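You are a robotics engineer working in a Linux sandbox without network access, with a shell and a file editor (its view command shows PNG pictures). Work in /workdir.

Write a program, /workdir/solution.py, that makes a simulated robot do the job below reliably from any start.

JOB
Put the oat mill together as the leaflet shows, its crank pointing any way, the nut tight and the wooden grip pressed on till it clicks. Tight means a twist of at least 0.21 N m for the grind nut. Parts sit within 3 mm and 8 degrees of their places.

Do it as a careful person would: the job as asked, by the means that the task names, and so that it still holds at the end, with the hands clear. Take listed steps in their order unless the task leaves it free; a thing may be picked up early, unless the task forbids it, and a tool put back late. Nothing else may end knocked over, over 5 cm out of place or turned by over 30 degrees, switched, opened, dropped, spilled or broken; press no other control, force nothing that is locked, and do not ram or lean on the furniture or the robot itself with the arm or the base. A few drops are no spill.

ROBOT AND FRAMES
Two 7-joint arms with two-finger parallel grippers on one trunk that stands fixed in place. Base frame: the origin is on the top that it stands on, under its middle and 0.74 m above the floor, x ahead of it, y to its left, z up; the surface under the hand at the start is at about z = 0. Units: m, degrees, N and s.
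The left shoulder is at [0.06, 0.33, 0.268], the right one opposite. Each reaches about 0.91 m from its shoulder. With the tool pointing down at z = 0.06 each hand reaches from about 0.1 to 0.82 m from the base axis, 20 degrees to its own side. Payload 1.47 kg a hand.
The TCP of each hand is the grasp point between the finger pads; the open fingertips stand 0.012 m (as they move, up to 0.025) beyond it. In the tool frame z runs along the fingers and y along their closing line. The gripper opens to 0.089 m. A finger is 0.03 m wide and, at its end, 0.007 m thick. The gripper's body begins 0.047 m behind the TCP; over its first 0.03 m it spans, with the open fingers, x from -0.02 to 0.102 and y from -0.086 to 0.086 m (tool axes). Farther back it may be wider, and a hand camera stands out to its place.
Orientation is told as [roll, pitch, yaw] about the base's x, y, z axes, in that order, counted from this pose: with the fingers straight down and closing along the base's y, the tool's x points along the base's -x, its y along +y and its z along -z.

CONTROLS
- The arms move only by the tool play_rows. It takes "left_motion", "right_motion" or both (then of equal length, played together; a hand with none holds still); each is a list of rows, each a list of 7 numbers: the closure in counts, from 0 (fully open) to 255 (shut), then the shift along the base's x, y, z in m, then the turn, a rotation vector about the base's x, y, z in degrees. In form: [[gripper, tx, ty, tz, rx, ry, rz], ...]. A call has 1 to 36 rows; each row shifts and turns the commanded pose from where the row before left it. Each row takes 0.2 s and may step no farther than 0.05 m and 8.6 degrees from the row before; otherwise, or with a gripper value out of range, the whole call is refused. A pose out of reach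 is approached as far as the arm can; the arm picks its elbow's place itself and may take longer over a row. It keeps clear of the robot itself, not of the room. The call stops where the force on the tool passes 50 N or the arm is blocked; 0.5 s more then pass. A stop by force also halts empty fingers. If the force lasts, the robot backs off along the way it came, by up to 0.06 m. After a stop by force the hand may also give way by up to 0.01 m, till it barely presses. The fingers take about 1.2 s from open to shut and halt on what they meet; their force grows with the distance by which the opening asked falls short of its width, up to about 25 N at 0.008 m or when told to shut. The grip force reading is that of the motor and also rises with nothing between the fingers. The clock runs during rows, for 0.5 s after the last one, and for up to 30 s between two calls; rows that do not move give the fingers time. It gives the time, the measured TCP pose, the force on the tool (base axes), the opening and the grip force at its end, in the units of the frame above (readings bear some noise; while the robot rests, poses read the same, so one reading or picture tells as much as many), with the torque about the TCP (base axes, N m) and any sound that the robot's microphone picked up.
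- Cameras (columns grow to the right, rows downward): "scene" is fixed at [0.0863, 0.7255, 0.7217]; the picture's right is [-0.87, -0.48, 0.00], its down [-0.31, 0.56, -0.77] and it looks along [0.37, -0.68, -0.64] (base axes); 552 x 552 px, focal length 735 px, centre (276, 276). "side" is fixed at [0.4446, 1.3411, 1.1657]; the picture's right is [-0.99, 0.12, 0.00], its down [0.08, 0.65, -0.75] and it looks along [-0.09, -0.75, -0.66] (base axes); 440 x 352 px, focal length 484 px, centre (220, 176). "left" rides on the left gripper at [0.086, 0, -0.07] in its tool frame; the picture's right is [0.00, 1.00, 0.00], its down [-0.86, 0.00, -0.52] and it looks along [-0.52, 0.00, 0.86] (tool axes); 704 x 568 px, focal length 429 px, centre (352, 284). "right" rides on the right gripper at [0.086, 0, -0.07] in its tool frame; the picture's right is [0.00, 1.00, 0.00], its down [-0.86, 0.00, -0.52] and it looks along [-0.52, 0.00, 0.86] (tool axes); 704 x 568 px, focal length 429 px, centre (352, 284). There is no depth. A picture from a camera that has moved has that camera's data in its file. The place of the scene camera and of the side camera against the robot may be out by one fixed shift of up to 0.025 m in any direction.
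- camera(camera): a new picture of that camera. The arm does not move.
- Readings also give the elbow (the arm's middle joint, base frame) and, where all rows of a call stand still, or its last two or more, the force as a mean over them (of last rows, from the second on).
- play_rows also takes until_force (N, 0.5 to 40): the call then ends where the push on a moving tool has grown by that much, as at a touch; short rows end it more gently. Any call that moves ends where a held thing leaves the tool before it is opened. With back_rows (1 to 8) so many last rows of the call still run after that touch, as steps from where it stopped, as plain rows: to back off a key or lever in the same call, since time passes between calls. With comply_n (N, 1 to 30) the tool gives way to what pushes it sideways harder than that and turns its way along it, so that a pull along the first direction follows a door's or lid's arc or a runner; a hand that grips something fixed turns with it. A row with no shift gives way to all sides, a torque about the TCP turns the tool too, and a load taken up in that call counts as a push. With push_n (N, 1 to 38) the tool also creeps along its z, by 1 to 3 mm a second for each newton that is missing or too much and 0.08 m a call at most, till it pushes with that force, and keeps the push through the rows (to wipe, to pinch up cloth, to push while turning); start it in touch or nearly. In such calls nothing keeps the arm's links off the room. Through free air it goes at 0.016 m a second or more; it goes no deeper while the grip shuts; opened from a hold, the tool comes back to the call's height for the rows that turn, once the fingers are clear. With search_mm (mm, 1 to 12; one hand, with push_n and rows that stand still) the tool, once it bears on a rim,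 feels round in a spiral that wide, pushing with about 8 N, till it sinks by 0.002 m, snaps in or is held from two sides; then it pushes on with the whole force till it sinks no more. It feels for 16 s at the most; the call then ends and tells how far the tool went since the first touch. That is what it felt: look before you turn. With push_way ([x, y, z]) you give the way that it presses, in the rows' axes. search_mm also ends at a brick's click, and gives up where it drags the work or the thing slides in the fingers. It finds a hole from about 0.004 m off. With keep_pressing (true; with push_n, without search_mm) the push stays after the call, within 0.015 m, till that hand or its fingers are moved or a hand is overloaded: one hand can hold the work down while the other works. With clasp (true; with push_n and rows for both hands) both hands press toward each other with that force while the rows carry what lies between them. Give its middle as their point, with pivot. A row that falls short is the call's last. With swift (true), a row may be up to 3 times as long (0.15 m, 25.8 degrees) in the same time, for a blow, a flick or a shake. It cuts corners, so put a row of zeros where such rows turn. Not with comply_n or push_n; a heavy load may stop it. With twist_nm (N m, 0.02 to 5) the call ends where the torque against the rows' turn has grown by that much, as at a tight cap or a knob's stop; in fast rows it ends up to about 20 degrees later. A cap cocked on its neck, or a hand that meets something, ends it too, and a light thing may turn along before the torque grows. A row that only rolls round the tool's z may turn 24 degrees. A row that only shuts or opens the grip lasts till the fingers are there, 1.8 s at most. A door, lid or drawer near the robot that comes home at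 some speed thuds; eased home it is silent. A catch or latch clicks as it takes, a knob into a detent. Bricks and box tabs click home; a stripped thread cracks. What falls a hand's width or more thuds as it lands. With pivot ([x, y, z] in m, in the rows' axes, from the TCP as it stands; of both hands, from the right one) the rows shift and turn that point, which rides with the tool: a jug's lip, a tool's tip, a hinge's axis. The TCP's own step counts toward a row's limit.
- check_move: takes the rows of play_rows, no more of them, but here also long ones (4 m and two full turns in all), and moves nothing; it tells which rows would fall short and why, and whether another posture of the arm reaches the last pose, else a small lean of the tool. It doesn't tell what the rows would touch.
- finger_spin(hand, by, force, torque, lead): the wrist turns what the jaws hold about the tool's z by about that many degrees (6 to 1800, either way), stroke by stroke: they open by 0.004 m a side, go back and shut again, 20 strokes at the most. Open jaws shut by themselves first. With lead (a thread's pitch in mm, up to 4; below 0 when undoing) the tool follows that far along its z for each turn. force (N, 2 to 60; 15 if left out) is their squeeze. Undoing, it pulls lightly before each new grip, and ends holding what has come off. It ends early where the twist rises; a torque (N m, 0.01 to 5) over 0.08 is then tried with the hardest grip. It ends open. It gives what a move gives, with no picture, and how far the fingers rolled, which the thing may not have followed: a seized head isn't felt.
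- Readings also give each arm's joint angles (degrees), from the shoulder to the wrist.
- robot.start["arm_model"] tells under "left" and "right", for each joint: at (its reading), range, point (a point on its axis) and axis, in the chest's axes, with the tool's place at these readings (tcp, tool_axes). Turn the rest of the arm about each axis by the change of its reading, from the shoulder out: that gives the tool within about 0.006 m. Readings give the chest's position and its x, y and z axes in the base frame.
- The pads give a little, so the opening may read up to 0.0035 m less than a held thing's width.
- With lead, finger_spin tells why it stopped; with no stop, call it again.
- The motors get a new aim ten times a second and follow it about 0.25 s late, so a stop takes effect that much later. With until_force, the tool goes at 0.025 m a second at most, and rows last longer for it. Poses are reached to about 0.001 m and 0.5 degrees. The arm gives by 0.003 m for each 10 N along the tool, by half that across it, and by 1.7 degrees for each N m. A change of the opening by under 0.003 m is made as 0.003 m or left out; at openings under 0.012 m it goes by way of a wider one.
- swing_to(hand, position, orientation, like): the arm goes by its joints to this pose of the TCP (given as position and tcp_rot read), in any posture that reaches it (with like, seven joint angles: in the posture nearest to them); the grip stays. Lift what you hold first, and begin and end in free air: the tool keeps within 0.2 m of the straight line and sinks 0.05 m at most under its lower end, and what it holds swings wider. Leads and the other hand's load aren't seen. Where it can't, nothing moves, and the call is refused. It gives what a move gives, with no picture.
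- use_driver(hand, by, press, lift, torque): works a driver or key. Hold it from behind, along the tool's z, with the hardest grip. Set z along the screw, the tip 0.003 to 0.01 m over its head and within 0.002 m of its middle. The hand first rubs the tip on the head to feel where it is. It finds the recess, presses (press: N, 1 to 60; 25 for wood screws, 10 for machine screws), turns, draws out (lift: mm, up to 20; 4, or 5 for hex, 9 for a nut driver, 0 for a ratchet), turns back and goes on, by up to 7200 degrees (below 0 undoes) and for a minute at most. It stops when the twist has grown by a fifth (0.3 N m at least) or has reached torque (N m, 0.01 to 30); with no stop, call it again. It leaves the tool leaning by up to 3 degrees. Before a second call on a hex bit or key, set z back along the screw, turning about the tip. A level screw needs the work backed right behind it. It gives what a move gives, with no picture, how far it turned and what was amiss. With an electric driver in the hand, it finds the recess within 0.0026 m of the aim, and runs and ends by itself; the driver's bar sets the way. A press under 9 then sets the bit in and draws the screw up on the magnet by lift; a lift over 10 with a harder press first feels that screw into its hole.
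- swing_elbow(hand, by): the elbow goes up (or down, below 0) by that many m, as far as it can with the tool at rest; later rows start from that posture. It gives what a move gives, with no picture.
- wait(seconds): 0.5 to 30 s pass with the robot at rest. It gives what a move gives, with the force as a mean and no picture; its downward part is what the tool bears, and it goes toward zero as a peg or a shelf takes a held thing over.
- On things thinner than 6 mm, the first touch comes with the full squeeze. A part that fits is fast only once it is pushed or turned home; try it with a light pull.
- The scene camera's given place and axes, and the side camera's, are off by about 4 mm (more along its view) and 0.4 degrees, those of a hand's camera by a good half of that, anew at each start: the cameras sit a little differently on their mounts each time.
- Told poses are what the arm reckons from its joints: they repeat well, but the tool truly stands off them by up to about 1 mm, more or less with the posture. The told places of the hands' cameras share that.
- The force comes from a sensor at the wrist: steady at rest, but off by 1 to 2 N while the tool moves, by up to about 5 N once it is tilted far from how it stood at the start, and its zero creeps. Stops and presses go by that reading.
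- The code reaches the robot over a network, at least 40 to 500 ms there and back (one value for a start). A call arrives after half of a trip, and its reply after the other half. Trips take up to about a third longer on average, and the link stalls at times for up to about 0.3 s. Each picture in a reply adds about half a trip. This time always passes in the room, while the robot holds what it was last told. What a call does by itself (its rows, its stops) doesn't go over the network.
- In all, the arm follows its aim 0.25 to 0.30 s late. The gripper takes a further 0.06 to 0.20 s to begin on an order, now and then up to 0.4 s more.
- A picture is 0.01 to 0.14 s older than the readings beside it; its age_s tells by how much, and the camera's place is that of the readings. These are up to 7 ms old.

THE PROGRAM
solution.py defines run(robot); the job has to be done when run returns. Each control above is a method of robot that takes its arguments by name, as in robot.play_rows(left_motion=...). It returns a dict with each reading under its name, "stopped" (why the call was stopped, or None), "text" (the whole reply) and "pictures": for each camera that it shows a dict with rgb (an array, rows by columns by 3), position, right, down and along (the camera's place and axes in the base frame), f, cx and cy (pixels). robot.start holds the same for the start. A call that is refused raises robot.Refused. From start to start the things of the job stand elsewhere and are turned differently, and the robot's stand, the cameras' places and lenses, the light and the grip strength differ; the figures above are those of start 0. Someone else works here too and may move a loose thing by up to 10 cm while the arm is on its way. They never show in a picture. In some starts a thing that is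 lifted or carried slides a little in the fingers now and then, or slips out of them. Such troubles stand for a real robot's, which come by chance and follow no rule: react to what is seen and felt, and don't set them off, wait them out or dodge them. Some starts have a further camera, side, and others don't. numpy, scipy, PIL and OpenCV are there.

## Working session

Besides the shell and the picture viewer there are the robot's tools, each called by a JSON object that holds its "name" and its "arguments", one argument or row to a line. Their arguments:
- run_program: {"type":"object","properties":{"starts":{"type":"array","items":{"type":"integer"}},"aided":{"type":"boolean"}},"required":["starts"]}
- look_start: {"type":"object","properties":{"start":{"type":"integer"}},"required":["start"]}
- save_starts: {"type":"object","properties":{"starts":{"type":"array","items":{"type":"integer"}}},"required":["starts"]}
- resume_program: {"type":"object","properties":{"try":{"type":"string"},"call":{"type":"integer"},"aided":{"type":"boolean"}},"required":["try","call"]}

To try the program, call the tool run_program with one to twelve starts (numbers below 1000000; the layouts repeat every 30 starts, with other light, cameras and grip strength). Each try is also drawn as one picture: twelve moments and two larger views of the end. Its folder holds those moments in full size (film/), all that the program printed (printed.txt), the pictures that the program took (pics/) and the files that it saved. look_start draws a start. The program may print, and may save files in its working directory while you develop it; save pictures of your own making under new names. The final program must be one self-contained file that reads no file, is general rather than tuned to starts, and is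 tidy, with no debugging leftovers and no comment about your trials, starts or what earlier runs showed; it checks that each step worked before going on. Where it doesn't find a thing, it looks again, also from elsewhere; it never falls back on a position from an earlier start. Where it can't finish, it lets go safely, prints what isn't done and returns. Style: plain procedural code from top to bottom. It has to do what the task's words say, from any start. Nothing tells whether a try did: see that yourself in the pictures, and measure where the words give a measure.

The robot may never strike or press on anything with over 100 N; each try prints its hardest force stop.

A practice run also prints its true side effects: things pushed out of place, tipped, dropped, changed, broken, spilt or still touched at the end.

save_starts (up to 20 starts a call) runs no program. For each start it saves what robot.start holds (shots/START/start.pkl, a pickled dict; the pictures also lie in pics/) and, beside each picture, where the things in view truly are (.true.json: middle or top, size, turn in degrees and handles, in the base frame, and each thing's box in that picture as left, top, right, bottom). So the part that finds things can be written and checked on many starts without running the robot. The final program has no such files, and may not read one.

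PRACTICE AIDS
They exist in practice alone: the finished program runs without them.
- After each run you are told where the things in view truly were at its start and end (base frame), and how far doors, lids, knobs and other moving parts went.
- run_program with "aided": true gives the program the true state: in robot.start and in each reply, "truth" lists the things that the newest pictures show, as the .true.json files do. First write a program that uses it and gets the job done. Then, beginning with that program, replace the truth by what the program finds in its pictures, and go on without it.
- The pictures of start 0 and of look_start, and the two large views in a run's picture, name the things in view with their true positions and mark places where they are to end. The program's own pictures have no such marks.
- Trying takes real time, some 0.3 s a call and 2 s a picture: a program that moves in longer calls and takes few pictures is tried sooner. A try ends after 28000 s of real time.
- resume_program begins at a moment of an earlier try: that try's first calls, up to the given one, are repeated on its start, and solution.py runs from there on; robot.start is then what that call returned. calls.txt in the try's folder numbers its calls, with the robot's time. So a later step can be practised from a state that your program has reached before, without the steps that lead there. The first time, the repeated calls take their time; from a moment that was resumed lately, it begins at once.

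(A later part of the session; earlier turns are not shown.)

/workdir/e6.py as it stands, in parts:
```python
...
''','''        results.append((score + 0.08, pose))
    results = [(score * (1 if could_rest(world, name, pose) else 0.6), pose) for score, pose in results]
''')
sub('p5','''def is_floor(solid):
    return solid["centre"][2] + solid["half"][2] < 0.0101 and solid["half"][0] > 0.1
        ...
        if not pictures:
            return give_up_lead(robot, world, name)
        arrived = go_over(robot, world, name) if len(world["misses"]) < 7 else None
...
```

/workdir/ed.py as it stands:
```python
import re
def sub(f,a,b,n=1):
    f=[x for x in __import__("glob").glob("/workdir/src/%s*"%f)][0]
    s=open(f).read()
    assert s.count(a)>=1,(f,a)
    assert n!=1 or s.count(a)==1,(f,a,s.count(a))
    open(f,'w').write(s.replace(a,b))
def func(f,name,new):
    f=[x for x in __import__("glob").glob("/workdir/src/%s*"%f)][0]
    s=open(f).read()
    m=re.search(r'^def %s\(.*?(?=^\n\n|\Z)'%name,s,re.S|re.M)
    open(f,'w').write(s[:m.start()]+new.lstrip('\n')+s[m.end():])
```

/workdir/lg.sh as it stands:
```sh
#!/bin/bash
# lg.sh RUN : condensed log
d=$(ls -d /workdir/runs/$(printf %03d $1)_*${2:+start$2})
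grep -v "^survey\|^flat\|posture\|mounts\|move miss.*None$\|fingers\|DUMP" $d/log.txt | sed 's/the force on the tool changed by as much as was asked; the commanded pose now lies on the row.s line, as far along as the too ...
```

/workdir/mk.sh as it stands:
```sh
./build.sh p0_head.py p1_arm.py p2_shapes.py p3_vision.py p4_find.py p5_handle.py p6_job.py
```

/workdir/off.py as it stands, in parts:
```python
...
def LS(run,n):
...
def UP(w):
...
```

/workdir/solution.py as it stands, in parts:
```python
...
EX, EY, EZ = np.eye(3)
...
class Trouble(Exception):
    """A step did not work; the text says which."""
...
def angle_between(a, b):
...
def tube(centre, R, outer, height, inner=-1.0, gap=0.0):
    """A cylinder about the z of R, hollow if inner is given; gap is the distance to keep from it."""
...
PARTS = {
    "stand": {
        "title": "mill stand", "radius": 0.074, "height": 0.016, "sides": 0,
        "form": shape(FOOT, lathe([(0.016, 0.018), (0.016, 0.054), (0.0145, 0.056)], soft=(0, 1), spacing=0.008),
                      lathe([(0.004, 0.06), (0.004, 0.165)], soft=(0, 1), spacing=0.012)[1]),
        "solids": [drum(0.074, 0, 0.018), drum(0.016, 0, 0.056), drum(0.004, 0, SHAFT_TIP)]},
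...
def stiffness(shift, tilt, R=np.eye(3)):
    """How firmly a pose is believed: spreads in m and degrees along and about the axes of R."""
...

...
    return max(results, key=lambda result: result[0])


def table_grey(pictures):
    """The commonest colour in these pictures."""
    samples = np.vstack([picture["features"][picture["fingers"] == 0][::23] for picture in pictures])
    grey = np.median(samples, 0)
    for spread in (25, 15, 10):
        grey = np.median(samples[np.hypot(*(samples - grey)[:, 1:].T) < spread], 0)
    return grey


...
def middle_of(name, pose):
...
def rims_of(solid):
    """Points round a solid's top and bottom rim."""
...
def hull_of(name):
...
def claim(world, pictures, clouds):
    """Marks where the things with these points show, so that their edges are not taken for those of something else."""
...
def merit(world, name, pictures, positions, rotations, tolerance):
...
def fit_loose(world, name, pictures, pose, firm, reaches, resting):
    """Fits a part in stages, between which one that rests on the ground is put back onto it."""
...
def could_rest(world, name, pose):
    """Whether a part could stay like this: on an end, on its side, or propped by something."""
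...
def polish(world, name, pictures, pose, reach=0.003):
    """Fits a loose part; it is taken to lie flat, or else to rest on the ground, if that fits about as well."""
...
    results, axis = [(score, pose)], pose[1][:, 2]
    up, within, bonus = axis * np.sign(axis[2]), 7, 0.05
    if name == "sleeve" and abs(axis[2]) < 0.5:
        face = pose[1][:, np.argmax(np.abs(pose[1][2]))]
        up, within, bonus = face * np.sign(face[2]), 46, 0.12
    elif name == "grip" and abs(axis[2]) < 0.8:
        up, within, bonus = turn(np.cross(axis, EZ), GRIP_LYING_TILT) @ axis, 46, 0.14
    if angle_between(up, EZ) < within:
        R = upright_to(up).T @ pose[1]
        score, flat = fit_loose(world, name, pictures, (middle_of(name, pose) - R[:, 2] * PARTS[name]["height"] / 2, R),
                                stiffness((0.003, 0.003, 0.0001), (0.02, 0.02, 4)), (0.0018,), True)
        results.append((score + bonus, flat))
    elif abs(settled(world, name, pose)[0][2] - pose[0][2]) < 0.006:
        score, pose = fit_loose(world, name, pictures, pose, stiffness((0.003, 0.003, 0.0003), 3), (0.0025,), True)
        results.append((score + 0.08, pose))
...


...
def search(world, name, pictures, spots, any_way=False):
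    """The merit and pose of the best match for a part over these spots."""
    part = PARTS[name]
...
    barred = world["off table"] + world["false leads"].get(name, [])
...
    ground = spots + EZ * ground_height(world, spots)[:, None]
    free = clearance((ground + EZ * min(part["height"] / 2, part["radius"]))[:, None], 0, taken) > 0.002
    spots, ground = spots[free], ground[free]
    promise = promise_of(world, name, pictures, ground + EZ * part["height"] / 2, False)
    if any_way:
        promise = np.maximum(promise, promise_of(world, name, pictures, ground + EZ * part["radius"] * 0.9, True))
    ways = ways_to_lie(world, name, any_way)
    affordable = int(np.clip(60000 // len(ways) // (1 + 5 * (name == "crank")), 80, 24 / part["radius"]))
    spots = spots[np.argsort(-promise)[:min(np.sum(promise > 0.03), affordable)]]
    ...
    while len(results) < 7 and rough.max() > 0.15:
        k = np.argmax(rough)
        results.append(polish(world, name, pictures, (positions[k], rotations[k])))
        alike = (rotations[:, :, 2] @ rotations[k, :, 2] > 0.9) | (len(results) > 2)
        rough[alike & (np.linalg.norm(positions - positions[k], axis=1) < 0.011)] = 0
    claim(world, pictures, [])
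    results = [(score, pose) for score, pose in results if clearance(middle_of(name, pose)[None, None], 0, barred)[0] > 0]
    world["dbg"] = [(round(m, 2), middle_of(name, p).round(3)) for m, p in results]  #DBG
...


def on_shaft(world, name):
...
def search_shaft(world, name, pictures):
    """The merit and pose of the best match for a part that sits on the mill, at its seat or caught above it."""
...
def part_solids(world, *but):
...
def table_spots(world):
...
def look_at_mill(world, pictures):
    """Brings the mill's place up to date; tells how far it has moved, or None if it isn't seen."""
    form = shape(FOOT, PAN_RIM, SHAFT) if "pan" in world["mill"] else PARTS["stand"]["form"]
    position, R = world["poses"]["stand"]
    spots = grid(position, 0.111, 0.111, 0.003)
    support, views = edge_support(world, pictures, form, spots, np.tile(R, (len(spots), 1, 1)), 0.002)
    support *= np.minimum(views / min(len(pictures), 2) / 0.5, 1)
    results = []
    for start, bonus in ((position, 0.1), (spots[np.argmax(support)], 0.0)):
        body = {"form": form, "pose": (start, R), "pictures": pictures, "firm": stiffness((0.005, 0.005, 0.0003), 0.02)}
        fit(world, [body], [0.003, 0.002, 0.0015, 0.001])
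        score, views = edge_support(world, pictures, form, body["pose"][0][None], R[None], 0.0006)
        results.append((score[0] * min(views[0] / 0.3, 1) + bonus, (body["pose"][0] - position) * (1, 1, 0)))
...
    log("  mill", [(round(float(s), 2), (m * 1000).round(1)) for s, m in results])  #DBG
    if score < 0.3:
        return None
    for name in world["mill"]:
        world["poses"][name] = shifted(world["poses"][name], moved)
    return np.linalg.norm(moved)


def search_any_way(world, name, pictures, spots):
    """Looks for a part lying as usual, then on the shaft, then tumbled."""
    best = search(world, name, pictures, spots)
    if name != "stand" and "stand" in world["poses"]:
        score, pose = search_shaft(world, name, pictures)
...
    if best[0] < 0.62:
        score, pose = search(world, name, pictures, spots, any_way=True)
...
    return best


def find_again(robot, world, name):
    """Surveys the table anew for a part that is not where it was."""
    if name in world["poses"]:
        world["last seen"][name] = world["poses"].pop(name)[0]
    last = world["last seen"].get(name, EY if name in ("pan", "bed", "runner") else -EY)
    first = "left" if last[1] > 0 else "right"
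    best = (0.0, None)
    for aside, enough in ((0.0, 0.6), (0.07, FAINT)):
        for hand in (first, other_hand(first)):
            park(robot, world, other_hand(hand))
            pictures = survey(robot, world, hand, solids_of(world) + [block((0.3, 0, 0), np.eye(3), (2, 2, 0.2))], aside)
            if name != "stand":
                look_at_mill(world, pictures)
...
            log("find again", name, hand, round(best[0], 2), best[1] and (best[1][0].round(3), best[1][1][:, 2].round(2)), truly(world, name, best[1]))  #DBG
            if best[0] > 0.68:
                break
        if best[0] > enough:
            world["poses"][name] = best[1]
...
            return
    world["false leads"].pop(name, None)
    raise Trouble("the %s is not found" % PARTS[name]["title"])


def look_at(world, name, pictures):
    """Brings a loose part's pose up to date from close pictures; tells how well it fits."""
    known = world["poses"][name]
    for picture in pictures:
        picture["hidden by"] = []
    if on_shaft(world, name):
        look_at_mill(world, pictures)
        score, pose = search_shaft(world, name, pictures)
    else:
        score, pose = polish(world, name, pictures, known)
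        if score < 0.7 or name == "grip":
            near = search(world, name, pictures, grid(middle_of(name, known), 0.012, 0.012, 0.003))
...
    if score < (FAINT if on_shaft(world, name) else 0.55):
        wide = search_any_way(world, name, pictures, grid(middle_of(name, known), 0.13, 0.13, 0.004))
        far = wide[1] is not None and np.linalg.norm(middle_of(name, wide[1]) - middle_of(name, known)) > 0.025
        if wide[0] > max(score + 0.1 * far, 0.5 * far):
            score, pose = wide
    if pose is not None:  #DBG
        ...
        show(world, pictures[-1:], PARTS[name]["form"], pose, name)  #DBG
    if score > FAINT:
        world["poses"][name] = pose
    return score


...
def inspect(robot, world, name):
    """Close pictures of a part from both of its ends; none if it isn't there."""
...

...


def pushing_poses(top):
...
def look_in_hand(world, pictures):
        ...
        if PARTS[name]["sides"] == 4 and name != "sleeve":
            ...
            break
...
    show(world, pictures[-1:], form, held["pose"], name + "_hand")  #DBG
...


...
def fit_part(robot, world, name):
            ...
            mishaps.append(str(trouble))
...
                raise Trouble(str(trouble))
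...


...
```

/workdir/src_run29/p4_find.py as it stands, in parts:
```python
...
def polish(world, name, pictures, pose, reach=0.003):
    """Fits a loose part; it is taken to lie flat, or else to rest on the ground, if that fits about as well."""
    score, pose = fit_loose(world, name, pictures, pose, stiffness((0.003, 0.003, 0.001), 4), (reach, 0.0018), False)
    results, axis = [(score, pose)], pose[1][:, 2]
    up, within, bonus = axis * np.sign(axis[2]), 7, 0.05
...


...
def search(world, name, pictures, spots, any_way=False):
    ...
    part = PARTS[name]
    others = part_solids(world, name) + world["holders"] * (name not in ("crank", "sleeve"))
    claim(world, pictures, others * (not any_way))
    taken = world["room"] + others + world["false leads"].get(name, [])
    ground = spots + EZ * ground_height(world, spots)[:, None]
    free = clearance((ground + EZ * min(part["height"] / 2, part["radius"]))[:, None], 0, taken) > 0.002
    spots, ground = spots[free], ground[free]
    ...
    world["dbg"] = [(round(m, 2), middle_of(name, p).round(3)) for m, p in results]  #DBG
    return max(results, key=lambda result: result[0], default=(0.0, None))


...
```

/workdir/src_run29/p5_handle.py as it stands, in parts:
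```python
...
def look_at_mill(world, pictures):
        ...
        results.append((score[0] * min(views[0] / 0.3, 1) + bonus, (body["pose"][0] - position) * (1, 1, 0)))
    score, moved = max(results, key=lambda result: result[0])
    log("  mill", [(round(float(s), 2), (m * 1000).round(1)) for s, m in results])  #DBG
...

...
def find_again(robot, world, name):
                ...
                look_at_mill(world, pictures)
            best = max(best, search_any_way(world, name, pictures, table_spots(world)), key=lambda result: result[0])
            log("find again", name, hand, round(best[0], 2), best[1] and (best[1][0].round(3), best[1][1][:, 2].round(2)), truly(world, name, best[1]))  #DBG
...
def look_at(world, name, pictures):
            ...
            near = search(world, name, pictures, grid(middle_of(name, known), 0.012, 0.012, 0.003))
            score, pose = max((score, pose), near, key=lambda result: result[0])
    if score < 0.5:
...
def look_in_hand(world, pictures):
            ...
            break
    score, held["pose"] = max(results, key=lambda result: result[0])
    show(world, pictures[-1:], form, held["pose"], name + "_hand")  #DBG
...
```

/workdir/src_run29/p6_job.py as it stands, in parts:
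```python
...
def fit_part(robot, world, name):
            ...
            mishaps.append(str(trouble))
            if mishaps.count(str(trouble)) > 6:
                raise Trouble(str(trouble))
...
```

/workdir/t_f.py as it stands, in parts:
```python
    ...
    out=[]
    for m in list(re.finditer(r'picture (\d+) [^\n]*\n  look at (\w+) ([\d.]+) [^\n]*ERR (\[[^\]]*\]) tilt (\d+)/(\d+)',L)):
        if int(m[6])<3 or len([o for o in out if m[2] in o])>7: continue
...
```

View /workdir/v/a.png

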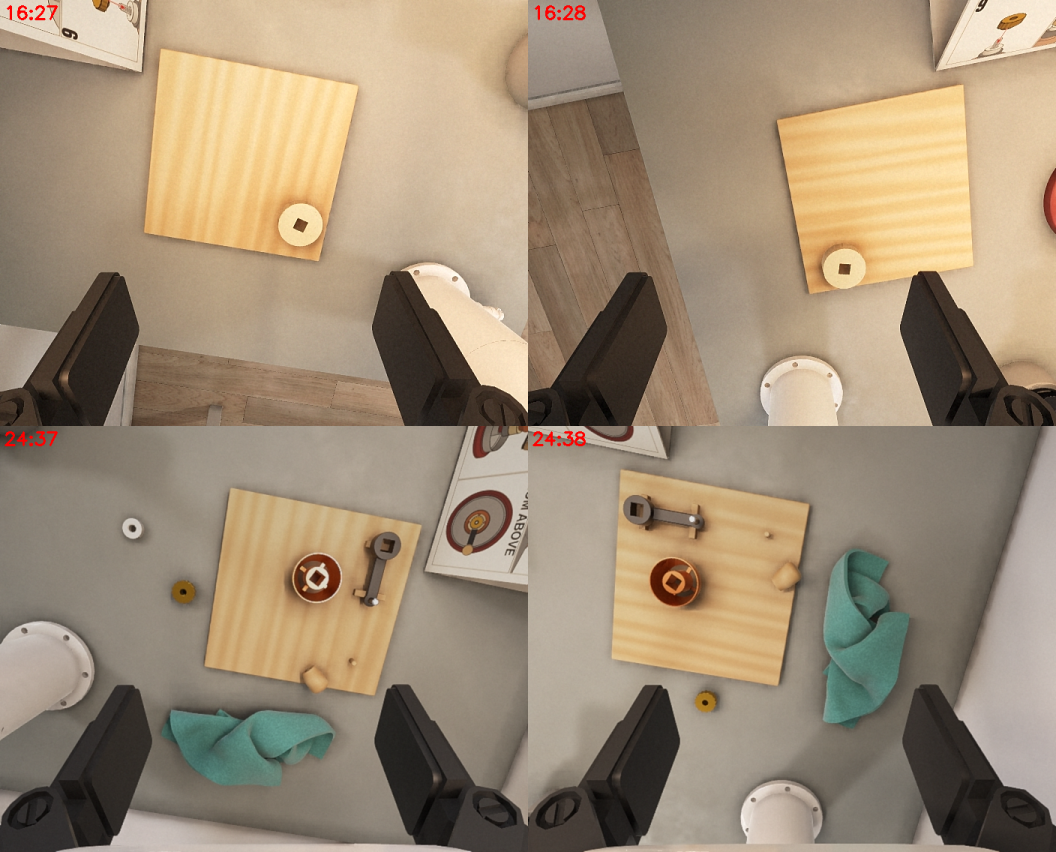

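```bash
cd /workdir && grep -c "DROPS = (" solution.py; cat > e8.py <<'E'
from ed import *
sub('p4','''    others = part_solids(world, name) + world["holders"] * (name not in ("crank", "sleeve"))
    claim(world, pictures, world["clutter"] + [rims_of(solid) for solid in others if not any_way])
    barred = world["off table"] + world["false leads"].get(name, [])
    taken = [dict(solid, gap=0.0) for solid in world["room"]] + others + barred
''','''    holders = world["holders"] * (name != "crank" and (any_way or name != "sleeve"))
    known = holders + part_solids(world, name, *world["mill"] * any_way)
    claim(world, pictures, world["clutter"] + [rims_of(solid) for solid in known])
    barred = world["off table"] + world["false leads"].get(name, [])
    taken = [dict(solid, gap=0.0) for solid in world["room"]] + holders + part_solids(world, name) + barred
''')
sub('p4','''    results, axis = [(score, pose)], pose[1][:, 2]
''','''    if name == "sleeve" and score < 0.7:
        positions = pose[0] + np.arange(-0.03, 0.031, 0.002)[:, None] * pose[1][:, 2]
        slid = positions[np.argmax(merit(world, name, pictures, positions, np.tile(pose[1], (31, 1, 1)), 0.001))]
        if (hull_of(name) @ pose[1][2]).min() + slid[2] > -0.002:
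            score, pose = best_of((score, pose), fit_loose(world, name, pictures, (slid, pose[1]), free, (reach,), False))
    results, axis = [(score, pose)], pose[1][:, 2]
''')
sub('p4','''    score, pose = fit_loose(world, name, pictures, pose, stiffness((0.003, 0.003, 0.001), 4), (reach, 0.0018), False)
''','''    free = stiffness((0.003, 0.003, 0.001), 4)
    score, pose = fit_loose(world, name, pictures, pose, free, (reach, 0.0018), False)
''')
sub('p4','''def table_grey(''','''def best_of(*results):
    """The result that begins with the highest score."""
    return max(results, key=lambda result: result[0])


def table_grey(''')
sub('p4','''    results = [(score * (1 if could_rest(world, name, pose) else 0.6), pose) for score, pose in results]
    return max(results, key=lambda result: result[0])
''','''    return best_of(*[(score * (1 if could_rest(world, name, pose) else 0.6), pose) for score, pose in results])
''')
sub('p4','return max(results, key=lambda result: result[0], default=(0.0, None))','return best_of((0.0, None), *results)')
sub('p5','score, moved = max(results, key=lambda result: result[0])','score, moved = best_of(*results)')
sub('p5','score, held["pose"] = max(results, key=lambda result: result[0])','score, held["pose"] = best_of(*results)')
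sub('p5','score, pose = max((score, pose), near, key=lambda result: result[0])','score, pose = best_of((score, pose), near)')
func('p5','search_any_way','''
def search_any_way(world, name, pictures, spots):
    """Looks for a part lying as usual, then on the shaft, then tumbled."""
    best = search(world, name, pictures, spots)
    if name != "stand" and "stand" in world["poses"]:
        score, pose = search_shaft(world, name, pictures)
        best = best_of(best, (score * (score > 0.5), pose))
    if best[0] < 0.62:
        score, pose = search(world, name, pictures, spots, any_way=True)
        best = best_of(best, (score - 0.06, pose))
    return best
''')
sub('p5','best = max(best, search_any_way(world, name, pictures, table_spots(world)), key=lambda result: result[0])','best = best_of(best, search_any_way(world, name, pictures, table_spots(world)))')
sub('p5','''            world["poses"][name] = best[1]
            return
''','''            world["poses"][name] = best[1]
            if on_shaft(world, name) and not (inspect(robot, world, name) and world["score"] > 0.5):
                give_up_lead(world, name)
            return
''')
func('p5','give_up_lead','''
def give_up_lead(world, name):
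    """Notes that a part is not where it was thought to be."""
    pose = world["poses"].pop(name)
    world["last seen"][name] = pose[0]
    world["false leads"].setdefault(name, []).append(tube(middle_of(name, pose), np.eye(3), 0.008, 0.03))
    raise Trouble("the %s is not where it seemed to be" % PARTS[name]["title"])
''')
sub('p5','return give_up_lead(robot, world, name)','give_up_lead(world, name)',0)
sub('p6','''            if mishaps.count(str(trouble)) > 6:''','''            if mishaps.count(str(trouble)) > (2 if "not found" in str(trouble) else 6):''')
E
python3 e8.py && ./mk.sh && cat > t_c.py <<'E'
exec(open('off.py').read())
import re,time
show=lambda *a:None
log=lambda *a:None
for s in (24,16):
    L=open('runs/031_start%d/log.txt'%s).read(); L=L[L.index('DROP sleeve'):].split('\n')
    last=[];k=0
    for l in L:
        m=re.match(r'  picture (\d+)',l)
        if m: last.append(int(m.group(1)))
        if l.startswith('find again'):
            k+=1
            ps=[LS((31,s),n) for n in last[-3:]]; w=UP(ps[-1][1]); ps=[p for p,_ in ps]
            t=time.time(); r=search_any_way(w,'sleeve',ps,table_spots(w))
            print(s,last[-3:],re.sub(' +',' ',l)[18:62],'->',round(r[0],2),r[1] and middle_of('sleeve',r[1]).round(3),r[1] and round(angle_between(r[1][1][:,2],EZ)),round(time.time()-t))
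            if k>3: break
E
python3 t_c.py; for s in 18 25; do echo "### $s"; W=170 ./lg.sh 31 $s | grep -v "picture\|lower\|on shaft\|  mill" | grep -B9 -A3 "MISHAP.*\(get round\|this hold\)"; done
```

```text
0
24 [34, 35, 36] left 0.47 (array([0.339, 0.133, 0.025]), arr -> 0.48 [0.357 0.132 0.054] 32 4
24 [37, 38, 39] right 0.47 (array([0.339, 0.133, 0.025]), ar -> 0.31 [ 0.346 -0.257  0.017] 90 4
24 [40, 41, 42] left 0.47 (array([ 0.499, -0.059, 0.019]), a -> 0.45 [ 0.28  -0.093  0.016] 75 3
24 [43, 44, 45] right 0.5 (array([ 0.457, -0.159, 0.017]), a -> 0.33 [ 0.467 -0.258  0.017] 90 4
16 [24, 25, 26] right 0.37 (array([ 0.436, -0.377, 0.017]),  -> 0.41 [ 0.252 -0.112  0.04 ] 61 4
16 [27, 28, 29] left 0.37 (array([0.308, 0.29 , 0.017]), arr -> 0.4 [0.308 0.258 0.017] 90 4
16 [30, 31, 32] right 0.45 (array([ 0.234, -0.138, 0.027]),  -> 0.46 [ 0.255 -0.113  0.041] 65 3
16 [33, 34, 35] left 0.49 (array([ 0.268, -0.095, 0.022]), a -> 0.51 [ 0.263 -0.089  0.054] 14 4
### 18
### 25
 look at collar 0.82 [337.8 24.7 11.6] [-0.97 -0.22 0. ] 72.4 moved 0.1 ERR [-0.6 -0.3 0.7] tilt 89/90
 at grasp None 0.39 0.4 [-1.1 -0.6 -2.3]
 closed 0.0218 [-1. -0.8 -2.1] hold [-2.1722 0. 26.0148] was y 0.8548199048880809
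 lifted 0.0218 [-1.4 -0.8 -2.1]
 fitting room 0.0005 lean -30.1
 in hand 0.0 0.54 [-0.5311 0.9932 -0.0819] [ 0.0326 6.4607 -0.4486]
 in hand 0.05 0.58 [-1.5382 0.9671 0.0423] [ 0.0562 4.9917 -0.6966]
 mill [(0.9, array([-0. , 0.3, 0. ])), (0.8, array([-0. , 0.3, 0. ]))]
 fitting room -0.0006 lean -36.5
MISHAP the white collar can't be put on with this hold
 in hand 0.0 0.55 [ 0.0339 -0.524 -0.9485] [-0.0159 -0.3064 -0.038 ]
 in hand 0.05 0.52 [ 1.0135 -0.692 -1.053 ] [-0.0154 -0.3993 -0.0462]
 set down collar lean -36 tilt 24.0 80
```

```bash
cd /workdir && cat mk.sh && wc -l src/*.py && grep -n "#DBG\|#REL" src/*.py | cut -c1-200
```

```text
./build.sh p0_head.py p1_arm.py p2_shapes.py p3_vision.py p4_find.py p5_handle.py p6_job.py
    85 src/p0_head.py
   386 src/p1_arm.py
   189 src/p2_shapes.py
   194 src/p3_vision.py
   365 src/p4_find.py
   693 src/p5_handle.py
   329 src/p6_job.py
    12 src/x_check.py
    55 src/x_close.py
    28 src/x_fine.py
    17 src/x_nut.py
    25 src/x_survey.py
    25 src/x_swing.py
  2403 total
src/p0_head.py:8:import os, pickle, time  #DBG
src/p1_arm.py:250:        raw(world, rows[0], len(rows), options)  #DBG
src/p1_arm.py:284:        log("    CHECK", reply["text"][:200])  #DBG
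src/p1_arm.py:293:    log("    move miss", (difference(tool_pose(world, hand), pose) * (1000, 1000, 1000, 57, 57, 57)).round(1), stop and stop[:90])  #DBG
src/p1_arm.py:307:        log("swing refused", now.round(), joints.round())  #DBG
src/p1_arm.py:313:    raw(world, "swing", (difference(tool_pose(world, hand), (tcp[0], R[0])) * 1000).round(1))  #DBG
src/p1_arm.py:314:    if world["reading"]["stopped"] or np.abs(joints_of(world, hand) - joints).max() > 20: log("swing off", world["reading"]["stopped"], joints, joints_of(world, hand))  #DBG
src/p1_arm.py:328:            drop_hook(robot, world, 1)  #DBG
src/p1_arm.py:341:        log("  posture", hand, round(cost, 2), round(costs[index], 2), posture.round(), "path", path and len(path))  #DBG
src/p1_arm.py:354:    log("    fingers", opening, world["closure"][hand], opening_of(world, hand))  #DBG
src/p1_arm.py:378:def log(*a):  #DBG
src/p1_arm.py:379:    np.set_printoptions(precision=4, suppress=True, linewidth=200)  #DBG
src/p1_arm.py:380:    print(*a, file=open("log.txt", "a"))  #DBG
src/p1_arm.py:383:def raw(world, *a):  #DBG
src/p1_arm.py:384:    print("-----", *a, "\n" + world["reading"]["text"][:1500], file=open("raw.txt", "a"))  #DBG
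src/p3_vision.py:27:    reply = robot.camera(camera=hand); told = reply["pictures"][hand]; world["truth"] = {t["name"]: t for t in reply.get("truth") or []}  #DBG
src/p3_vision.py:28:    #REL told = robot.camera(camera=hand)["pictures"][hand]
src/p3_vision.py:30:    world["shots"] = world.get("shots", 0) + 1; picture["id"] = world["shots"]; picture["raw"] = told["rgb"]  #DBG
src/p3_vision.py:31:    pickle.dump(dict(told, rgb=cv2.imencode(".png", told["rgb"])[1], hand=hand, tool=picture["tool"], opening=picture["opening"], world={k: v for k, v in world.items() if k not in 
src/p3_vision.py:32:    log("  picture", world["shots"], hand, "t", world["reading"]["t"], "cpu", round(time.process_time()), time.strftime("%H:%M:%S"))  #DBG
src/p3_vision.py:36:def truly(world, name, pose):  #DBG
src/p3_vision.py:37:    t = world.get("truth", {}).get(PARTS[name]["title"])  #DBG
src/p3_vision.py:38:    if not t or pose is None: return ""  #DBG
src/p3_vision.py:39:    c = pose[0] + pose[1] @ ([0.029, 0, 0.0125] if name == "crank" else [0, 0, 0.085] if name == "stand" else [0, 0, PARTS[name]["height"] / 2])  #DBG
src/p3_vision.py:40:    return "ERR %s tilt %d/%s" % (((c - t["centre"]) * 1000).round(1), angle_between(pose[1][:, 2], EZ), t.get("tilt"))  #DBG
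src/p3_vision.py:43:def show(world, pictures, form, pose, title):  #DBG
src/p3_vision.py:44:    for pic in pictures:  #DBG
src/p3_vision.py:45:        s = project_shape(world, pic, form, pose[0][None], pose[1][None]); px = s["pixels"][0][s["all"][0] > 0]  #DBG
src/p3_vision.py:46:        lo, hi = px.min(0), px.max(0); c = (lo + hi) / 2; half = min(max(hi - lo) / 2 * 1.25 + 12, 400); k = 150 / half  #DBG
src/p3_vision.py:47:        M = np.array([[k, 0, -k * (c[0] - half)], [0, k, -k * (c[1] - half)]])  #DBG
src/p3_vision.py:48:        im = cv2.warpAffine(pic["raw"][:, :, ::-1], M, (300, 300), flags=cv2.INTER_CUBIC)  #DBG
src/p3_vision.py:49:        for p, w, n in zip(s["pixels"][0], s["weights"][0], s["normals"][0]):  #DBG
src/p3_vision.py:50:            q = M @ [*p, 1]; t = np.array([n[1], -n[0]]) * 2.5  #DBG
src/p3_vision.py:51:            if w > 0.05: cv2.line(im, tuple(((q - t) * 16).astype(int).tolist()), tuple(((q + t) * 16).astype(int).tolist()), (255, 0, 0), 1, cv2.LINE_AA, 4)  #DBG
src/p3_vision.py:52:        cv2.imwrite("o%03d_%s.jpg" % (pic["id"], title), im)  #DBG
src/p4_find.py:256:    world["dbg"] = [(round(m, 2), middle_of(name, p).round(3)) for m, p in results]  #DBG
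src/p4_find.py:284:    log("    on shaft", [(round(float(r[0]), 2), round(float(r[1][0][2]) * 1000, 1)) for r in results])  #DBG
src/p4_find.py:297:    log("flat", name, support[k], positions[k])  #DBG
src/p4_find.py:362:    world["leaflet"] = leaflet["pose"]  #DBG
src/p5_handle.py:67:        log("survey", name, world["dbg"][:3], pose and pose[0], pose and pose[1][:, 2])  #DBG
src/p5_handle.py:76:    log("  mounts", [(world["mount"][h][0] * 1000, np.degrees(rotvec(world["mount"][h][1]))) for h in HANDS])  #DBG
src/p5_handle.py:110:    log("  mill", [(round(float(s), 2), (m * 1000).round(1)) for s, m in results])  #DBG
src/p5_handle.py:144:            log("find again", name, hand, round(best[0], 2), best[1] and (best[1][0].round(3), best[1][1][:, 2].round(2)), truly(world, name, best[1]))  #DBG
src/p5_handle.py:174:    if pose is not None:  #DBG
src/p5_handle.py:175:        log("  look at", name, round(score, 2), (pose[0] * 1000).round(1), pose[1][:, 2].round(2), round(heading(pose[1][:, 0]), 1), "moved", round(np.linalg.norm(middle_of(name, 
src/p5_handle.py:176:        show(world, pictures[-1:], PARTS[name]["form"], pose, name)  #DBG
src/p5_handle.py:330:    log(" grasp", name, hand, grasps[index]["kind"], "direct", grasps[index]["direct"], round(grasps[index]["cost"], 2), "of", len(grasps), "total", round(choice[0], 2), path[-1].
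src/p5_handle.py:466:            log(" push", name, start[0], end[0], start[1][:, 2], costs[index])  #DBG
src/p5_handle.py:498:    log("  at grasp", stop, round(score, 2), round(moved * 1000, 1), force_on(world, hand))  #DBG
src/p5_handle.py:499:    show(world, [last], PARTS[name]["form"], world["poses"][name], name + "_at")  #DBG
src/p5_handle.py:561:    log("  closed", opening_of(world, hand), force_on(world, hand), "hold", world["held"]["pose"][0] * 1000, "was y", position[1] * 1000)  #DBG
src/p5_handle.py:565:    log("  lifted", opening_of(world, hand), force_on(world, hand))  #DBG
src/p5_handle.py:566:    drop_hook(robot, world, 0)  #DBG
src/p5_handle.py:596:        log("  in hand", handicap, round(score, 2), (body["pose"][0] - position) @ about * 1000, np.degrees(rotvec(body["pose"][1] @ R.T)) @ about)  #DBG
src/p5_handle.py:600:    show(world, pictures[-1:], form, held["pose"], name + "_hand")  #DBG
src/p5_handle.py:651:    log("    lower", round(depth, 4), stop, force_on(world, hand), world["held"] and held_pose(world)[0] * 1000)  #DBG
src/p5_handle.py:680:    log(" set down", name, "lean", round(hold[1]), "tilt", tilt, len(routes))  #DBG
src/p6_job.py:31:    log("  aim", target, round(support, 2), body["pose"][0] * 1000, (body["pose"][0] - world["poses"][target][0]) * 1000, round(heading(body["pose"][1][:, 0]), 1), round(heading(world
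src/p6_job.py:32:    show(world, pictures, body["form"], body["pose"], name + "_aim")  #DBG
src/p6_job.py:57:        log("  fitting room", room.max().round(4), "lean", round(present_hold(world)[0][1], 1))  #DBG
src/p6_job.py:64:        drop_hook(robot, world, 2)  #DBG
src/p6_job.py:92:    log("    SEARCH", [l for l in world["reading"]["text"].split("\n") if not l.startswith(("left", "chest", "right", "t:"))], held_pose(world)[0] * 1000)  #DBG
src/p6_job.py:136:        raw(world, "spin")  #DBG
src/p6_job.py:141:        log("  spin", stop, world["reading"]["fingers rolled"], position * 1000, R[:, 2], round(above * 1000, 1), world["heard"])  #DBG
src/p6_job.py:176:            log("  press", push, tool_pose(world, hand)[0] * 1000, world["heard"])  #DBG
src/p6_job.py:199:                dump(world, "nut_on")  #DBG
src/p6_job.py:281:            log("MISHAP", trouble)  #DBG
src/p6_job.py:283:            world["mishaps"] = world.get("mishaps", 0) + 1; dump(world, "mishap%d" % world["mishaps"])  #DBG
src/p6_job.py:287:def dump(world, tag):  #DBG
src/p6_job.py:288:    log("DUMP", tag, "t", world["reading"]["t"])  #DBG
src/p6_job.py:289:    pickle.dump(dict(world, reading={k: v for k, v in world["reading"].items() if k != "pictures"}), open("world_%s.pkl" % tag, "wb"))  #DBG
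src/p6_job.py:293:    world = new_world(robot) if not RESUME else dict({"misses": []}, **pickle.loads(RESUME), resumed=True)  #DBG
src/p6_job.py:294:    if RESUME: world.setdefault("off table", [block((0.3, np.mean([b[0][1] for b in world["boards"]]) + 1.02, 0), np.eye(3), (3, 1, 1)), block((-0.55, 0, 0), np.eye(3), (1, 3, 1))]) 
src/p6_job.py:295:    if RESUME: world["clutter"] = clutter_of(world["leaflet"])  #DBG
src/p6_job.py:296:    if RESUME: world["room"] = fixed_solids() + [s for s in world["room"] if not (s["round"] or s["centre"][2] < -0.4 or s["centre"][0] < -0.1)]  #DBG
src/p6_job.py:297:    if "experiment" in globals(): return experiment(robot, world)  #DBG
src/p6_job.py:298:    #REL world = new_world(robot)
src/p6_job.py:300:        if not RESUME: look_round(robot, world)  #DBG
src/p6_job.py:301:        #REL look_round(robot, world)
src/p6_job.py:303:            if name in world["mill"]: continue  #DBG
src/p6_job.py:304:            log("=====", name, "t", world["reading"]["t"])  #DBG
src/p6_job.py:305:            dump(world, name)  #DBG
src/p6_job.py:319:RESUME = None  #DBG
src/p6_job.py:320:DROPS = None  #DBG
src/p6_job.py:321:def drop_hook(robot, world, moment):  #DBG
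src/p6_job.py:322:    if not DROPS or not world["held"]: return  #DBG
src/p6_job.py:323:    if "drops" not in world:  #DBG
src/p6_job.py:324:        rng = np.random.default_rng(int(abs(np.sum(world["poses"]["stand"][0])) * 1e7) + DROPS[0])  #DBG
src/p6_job.py:325:        world["drops"] = {n: int(rng.choice(DROPS[3])) for n in rng.choice(DROPS[2], DROPS[1], replace=False)}; log("DROPS", world["drops"])  #DBG
src/p6_job.py:326:    name, hand = world["held"]["name"], world["held"]["hand"]  #DBG
src/p6_job.py:327:    if world["drops"].get(name) == moment:  #DBG
src/p6_job.py:328:        del world["drops"][name]; log("DROP", name, moment, held_pose(world)[0]); print("test drop", name, moment)  #DBG
src/p6_job.py:329:        set_fingers(robot, world, hand, width_of(name) + 0.012); set_fingers(robot, world, hand, 0)  #DBG
```

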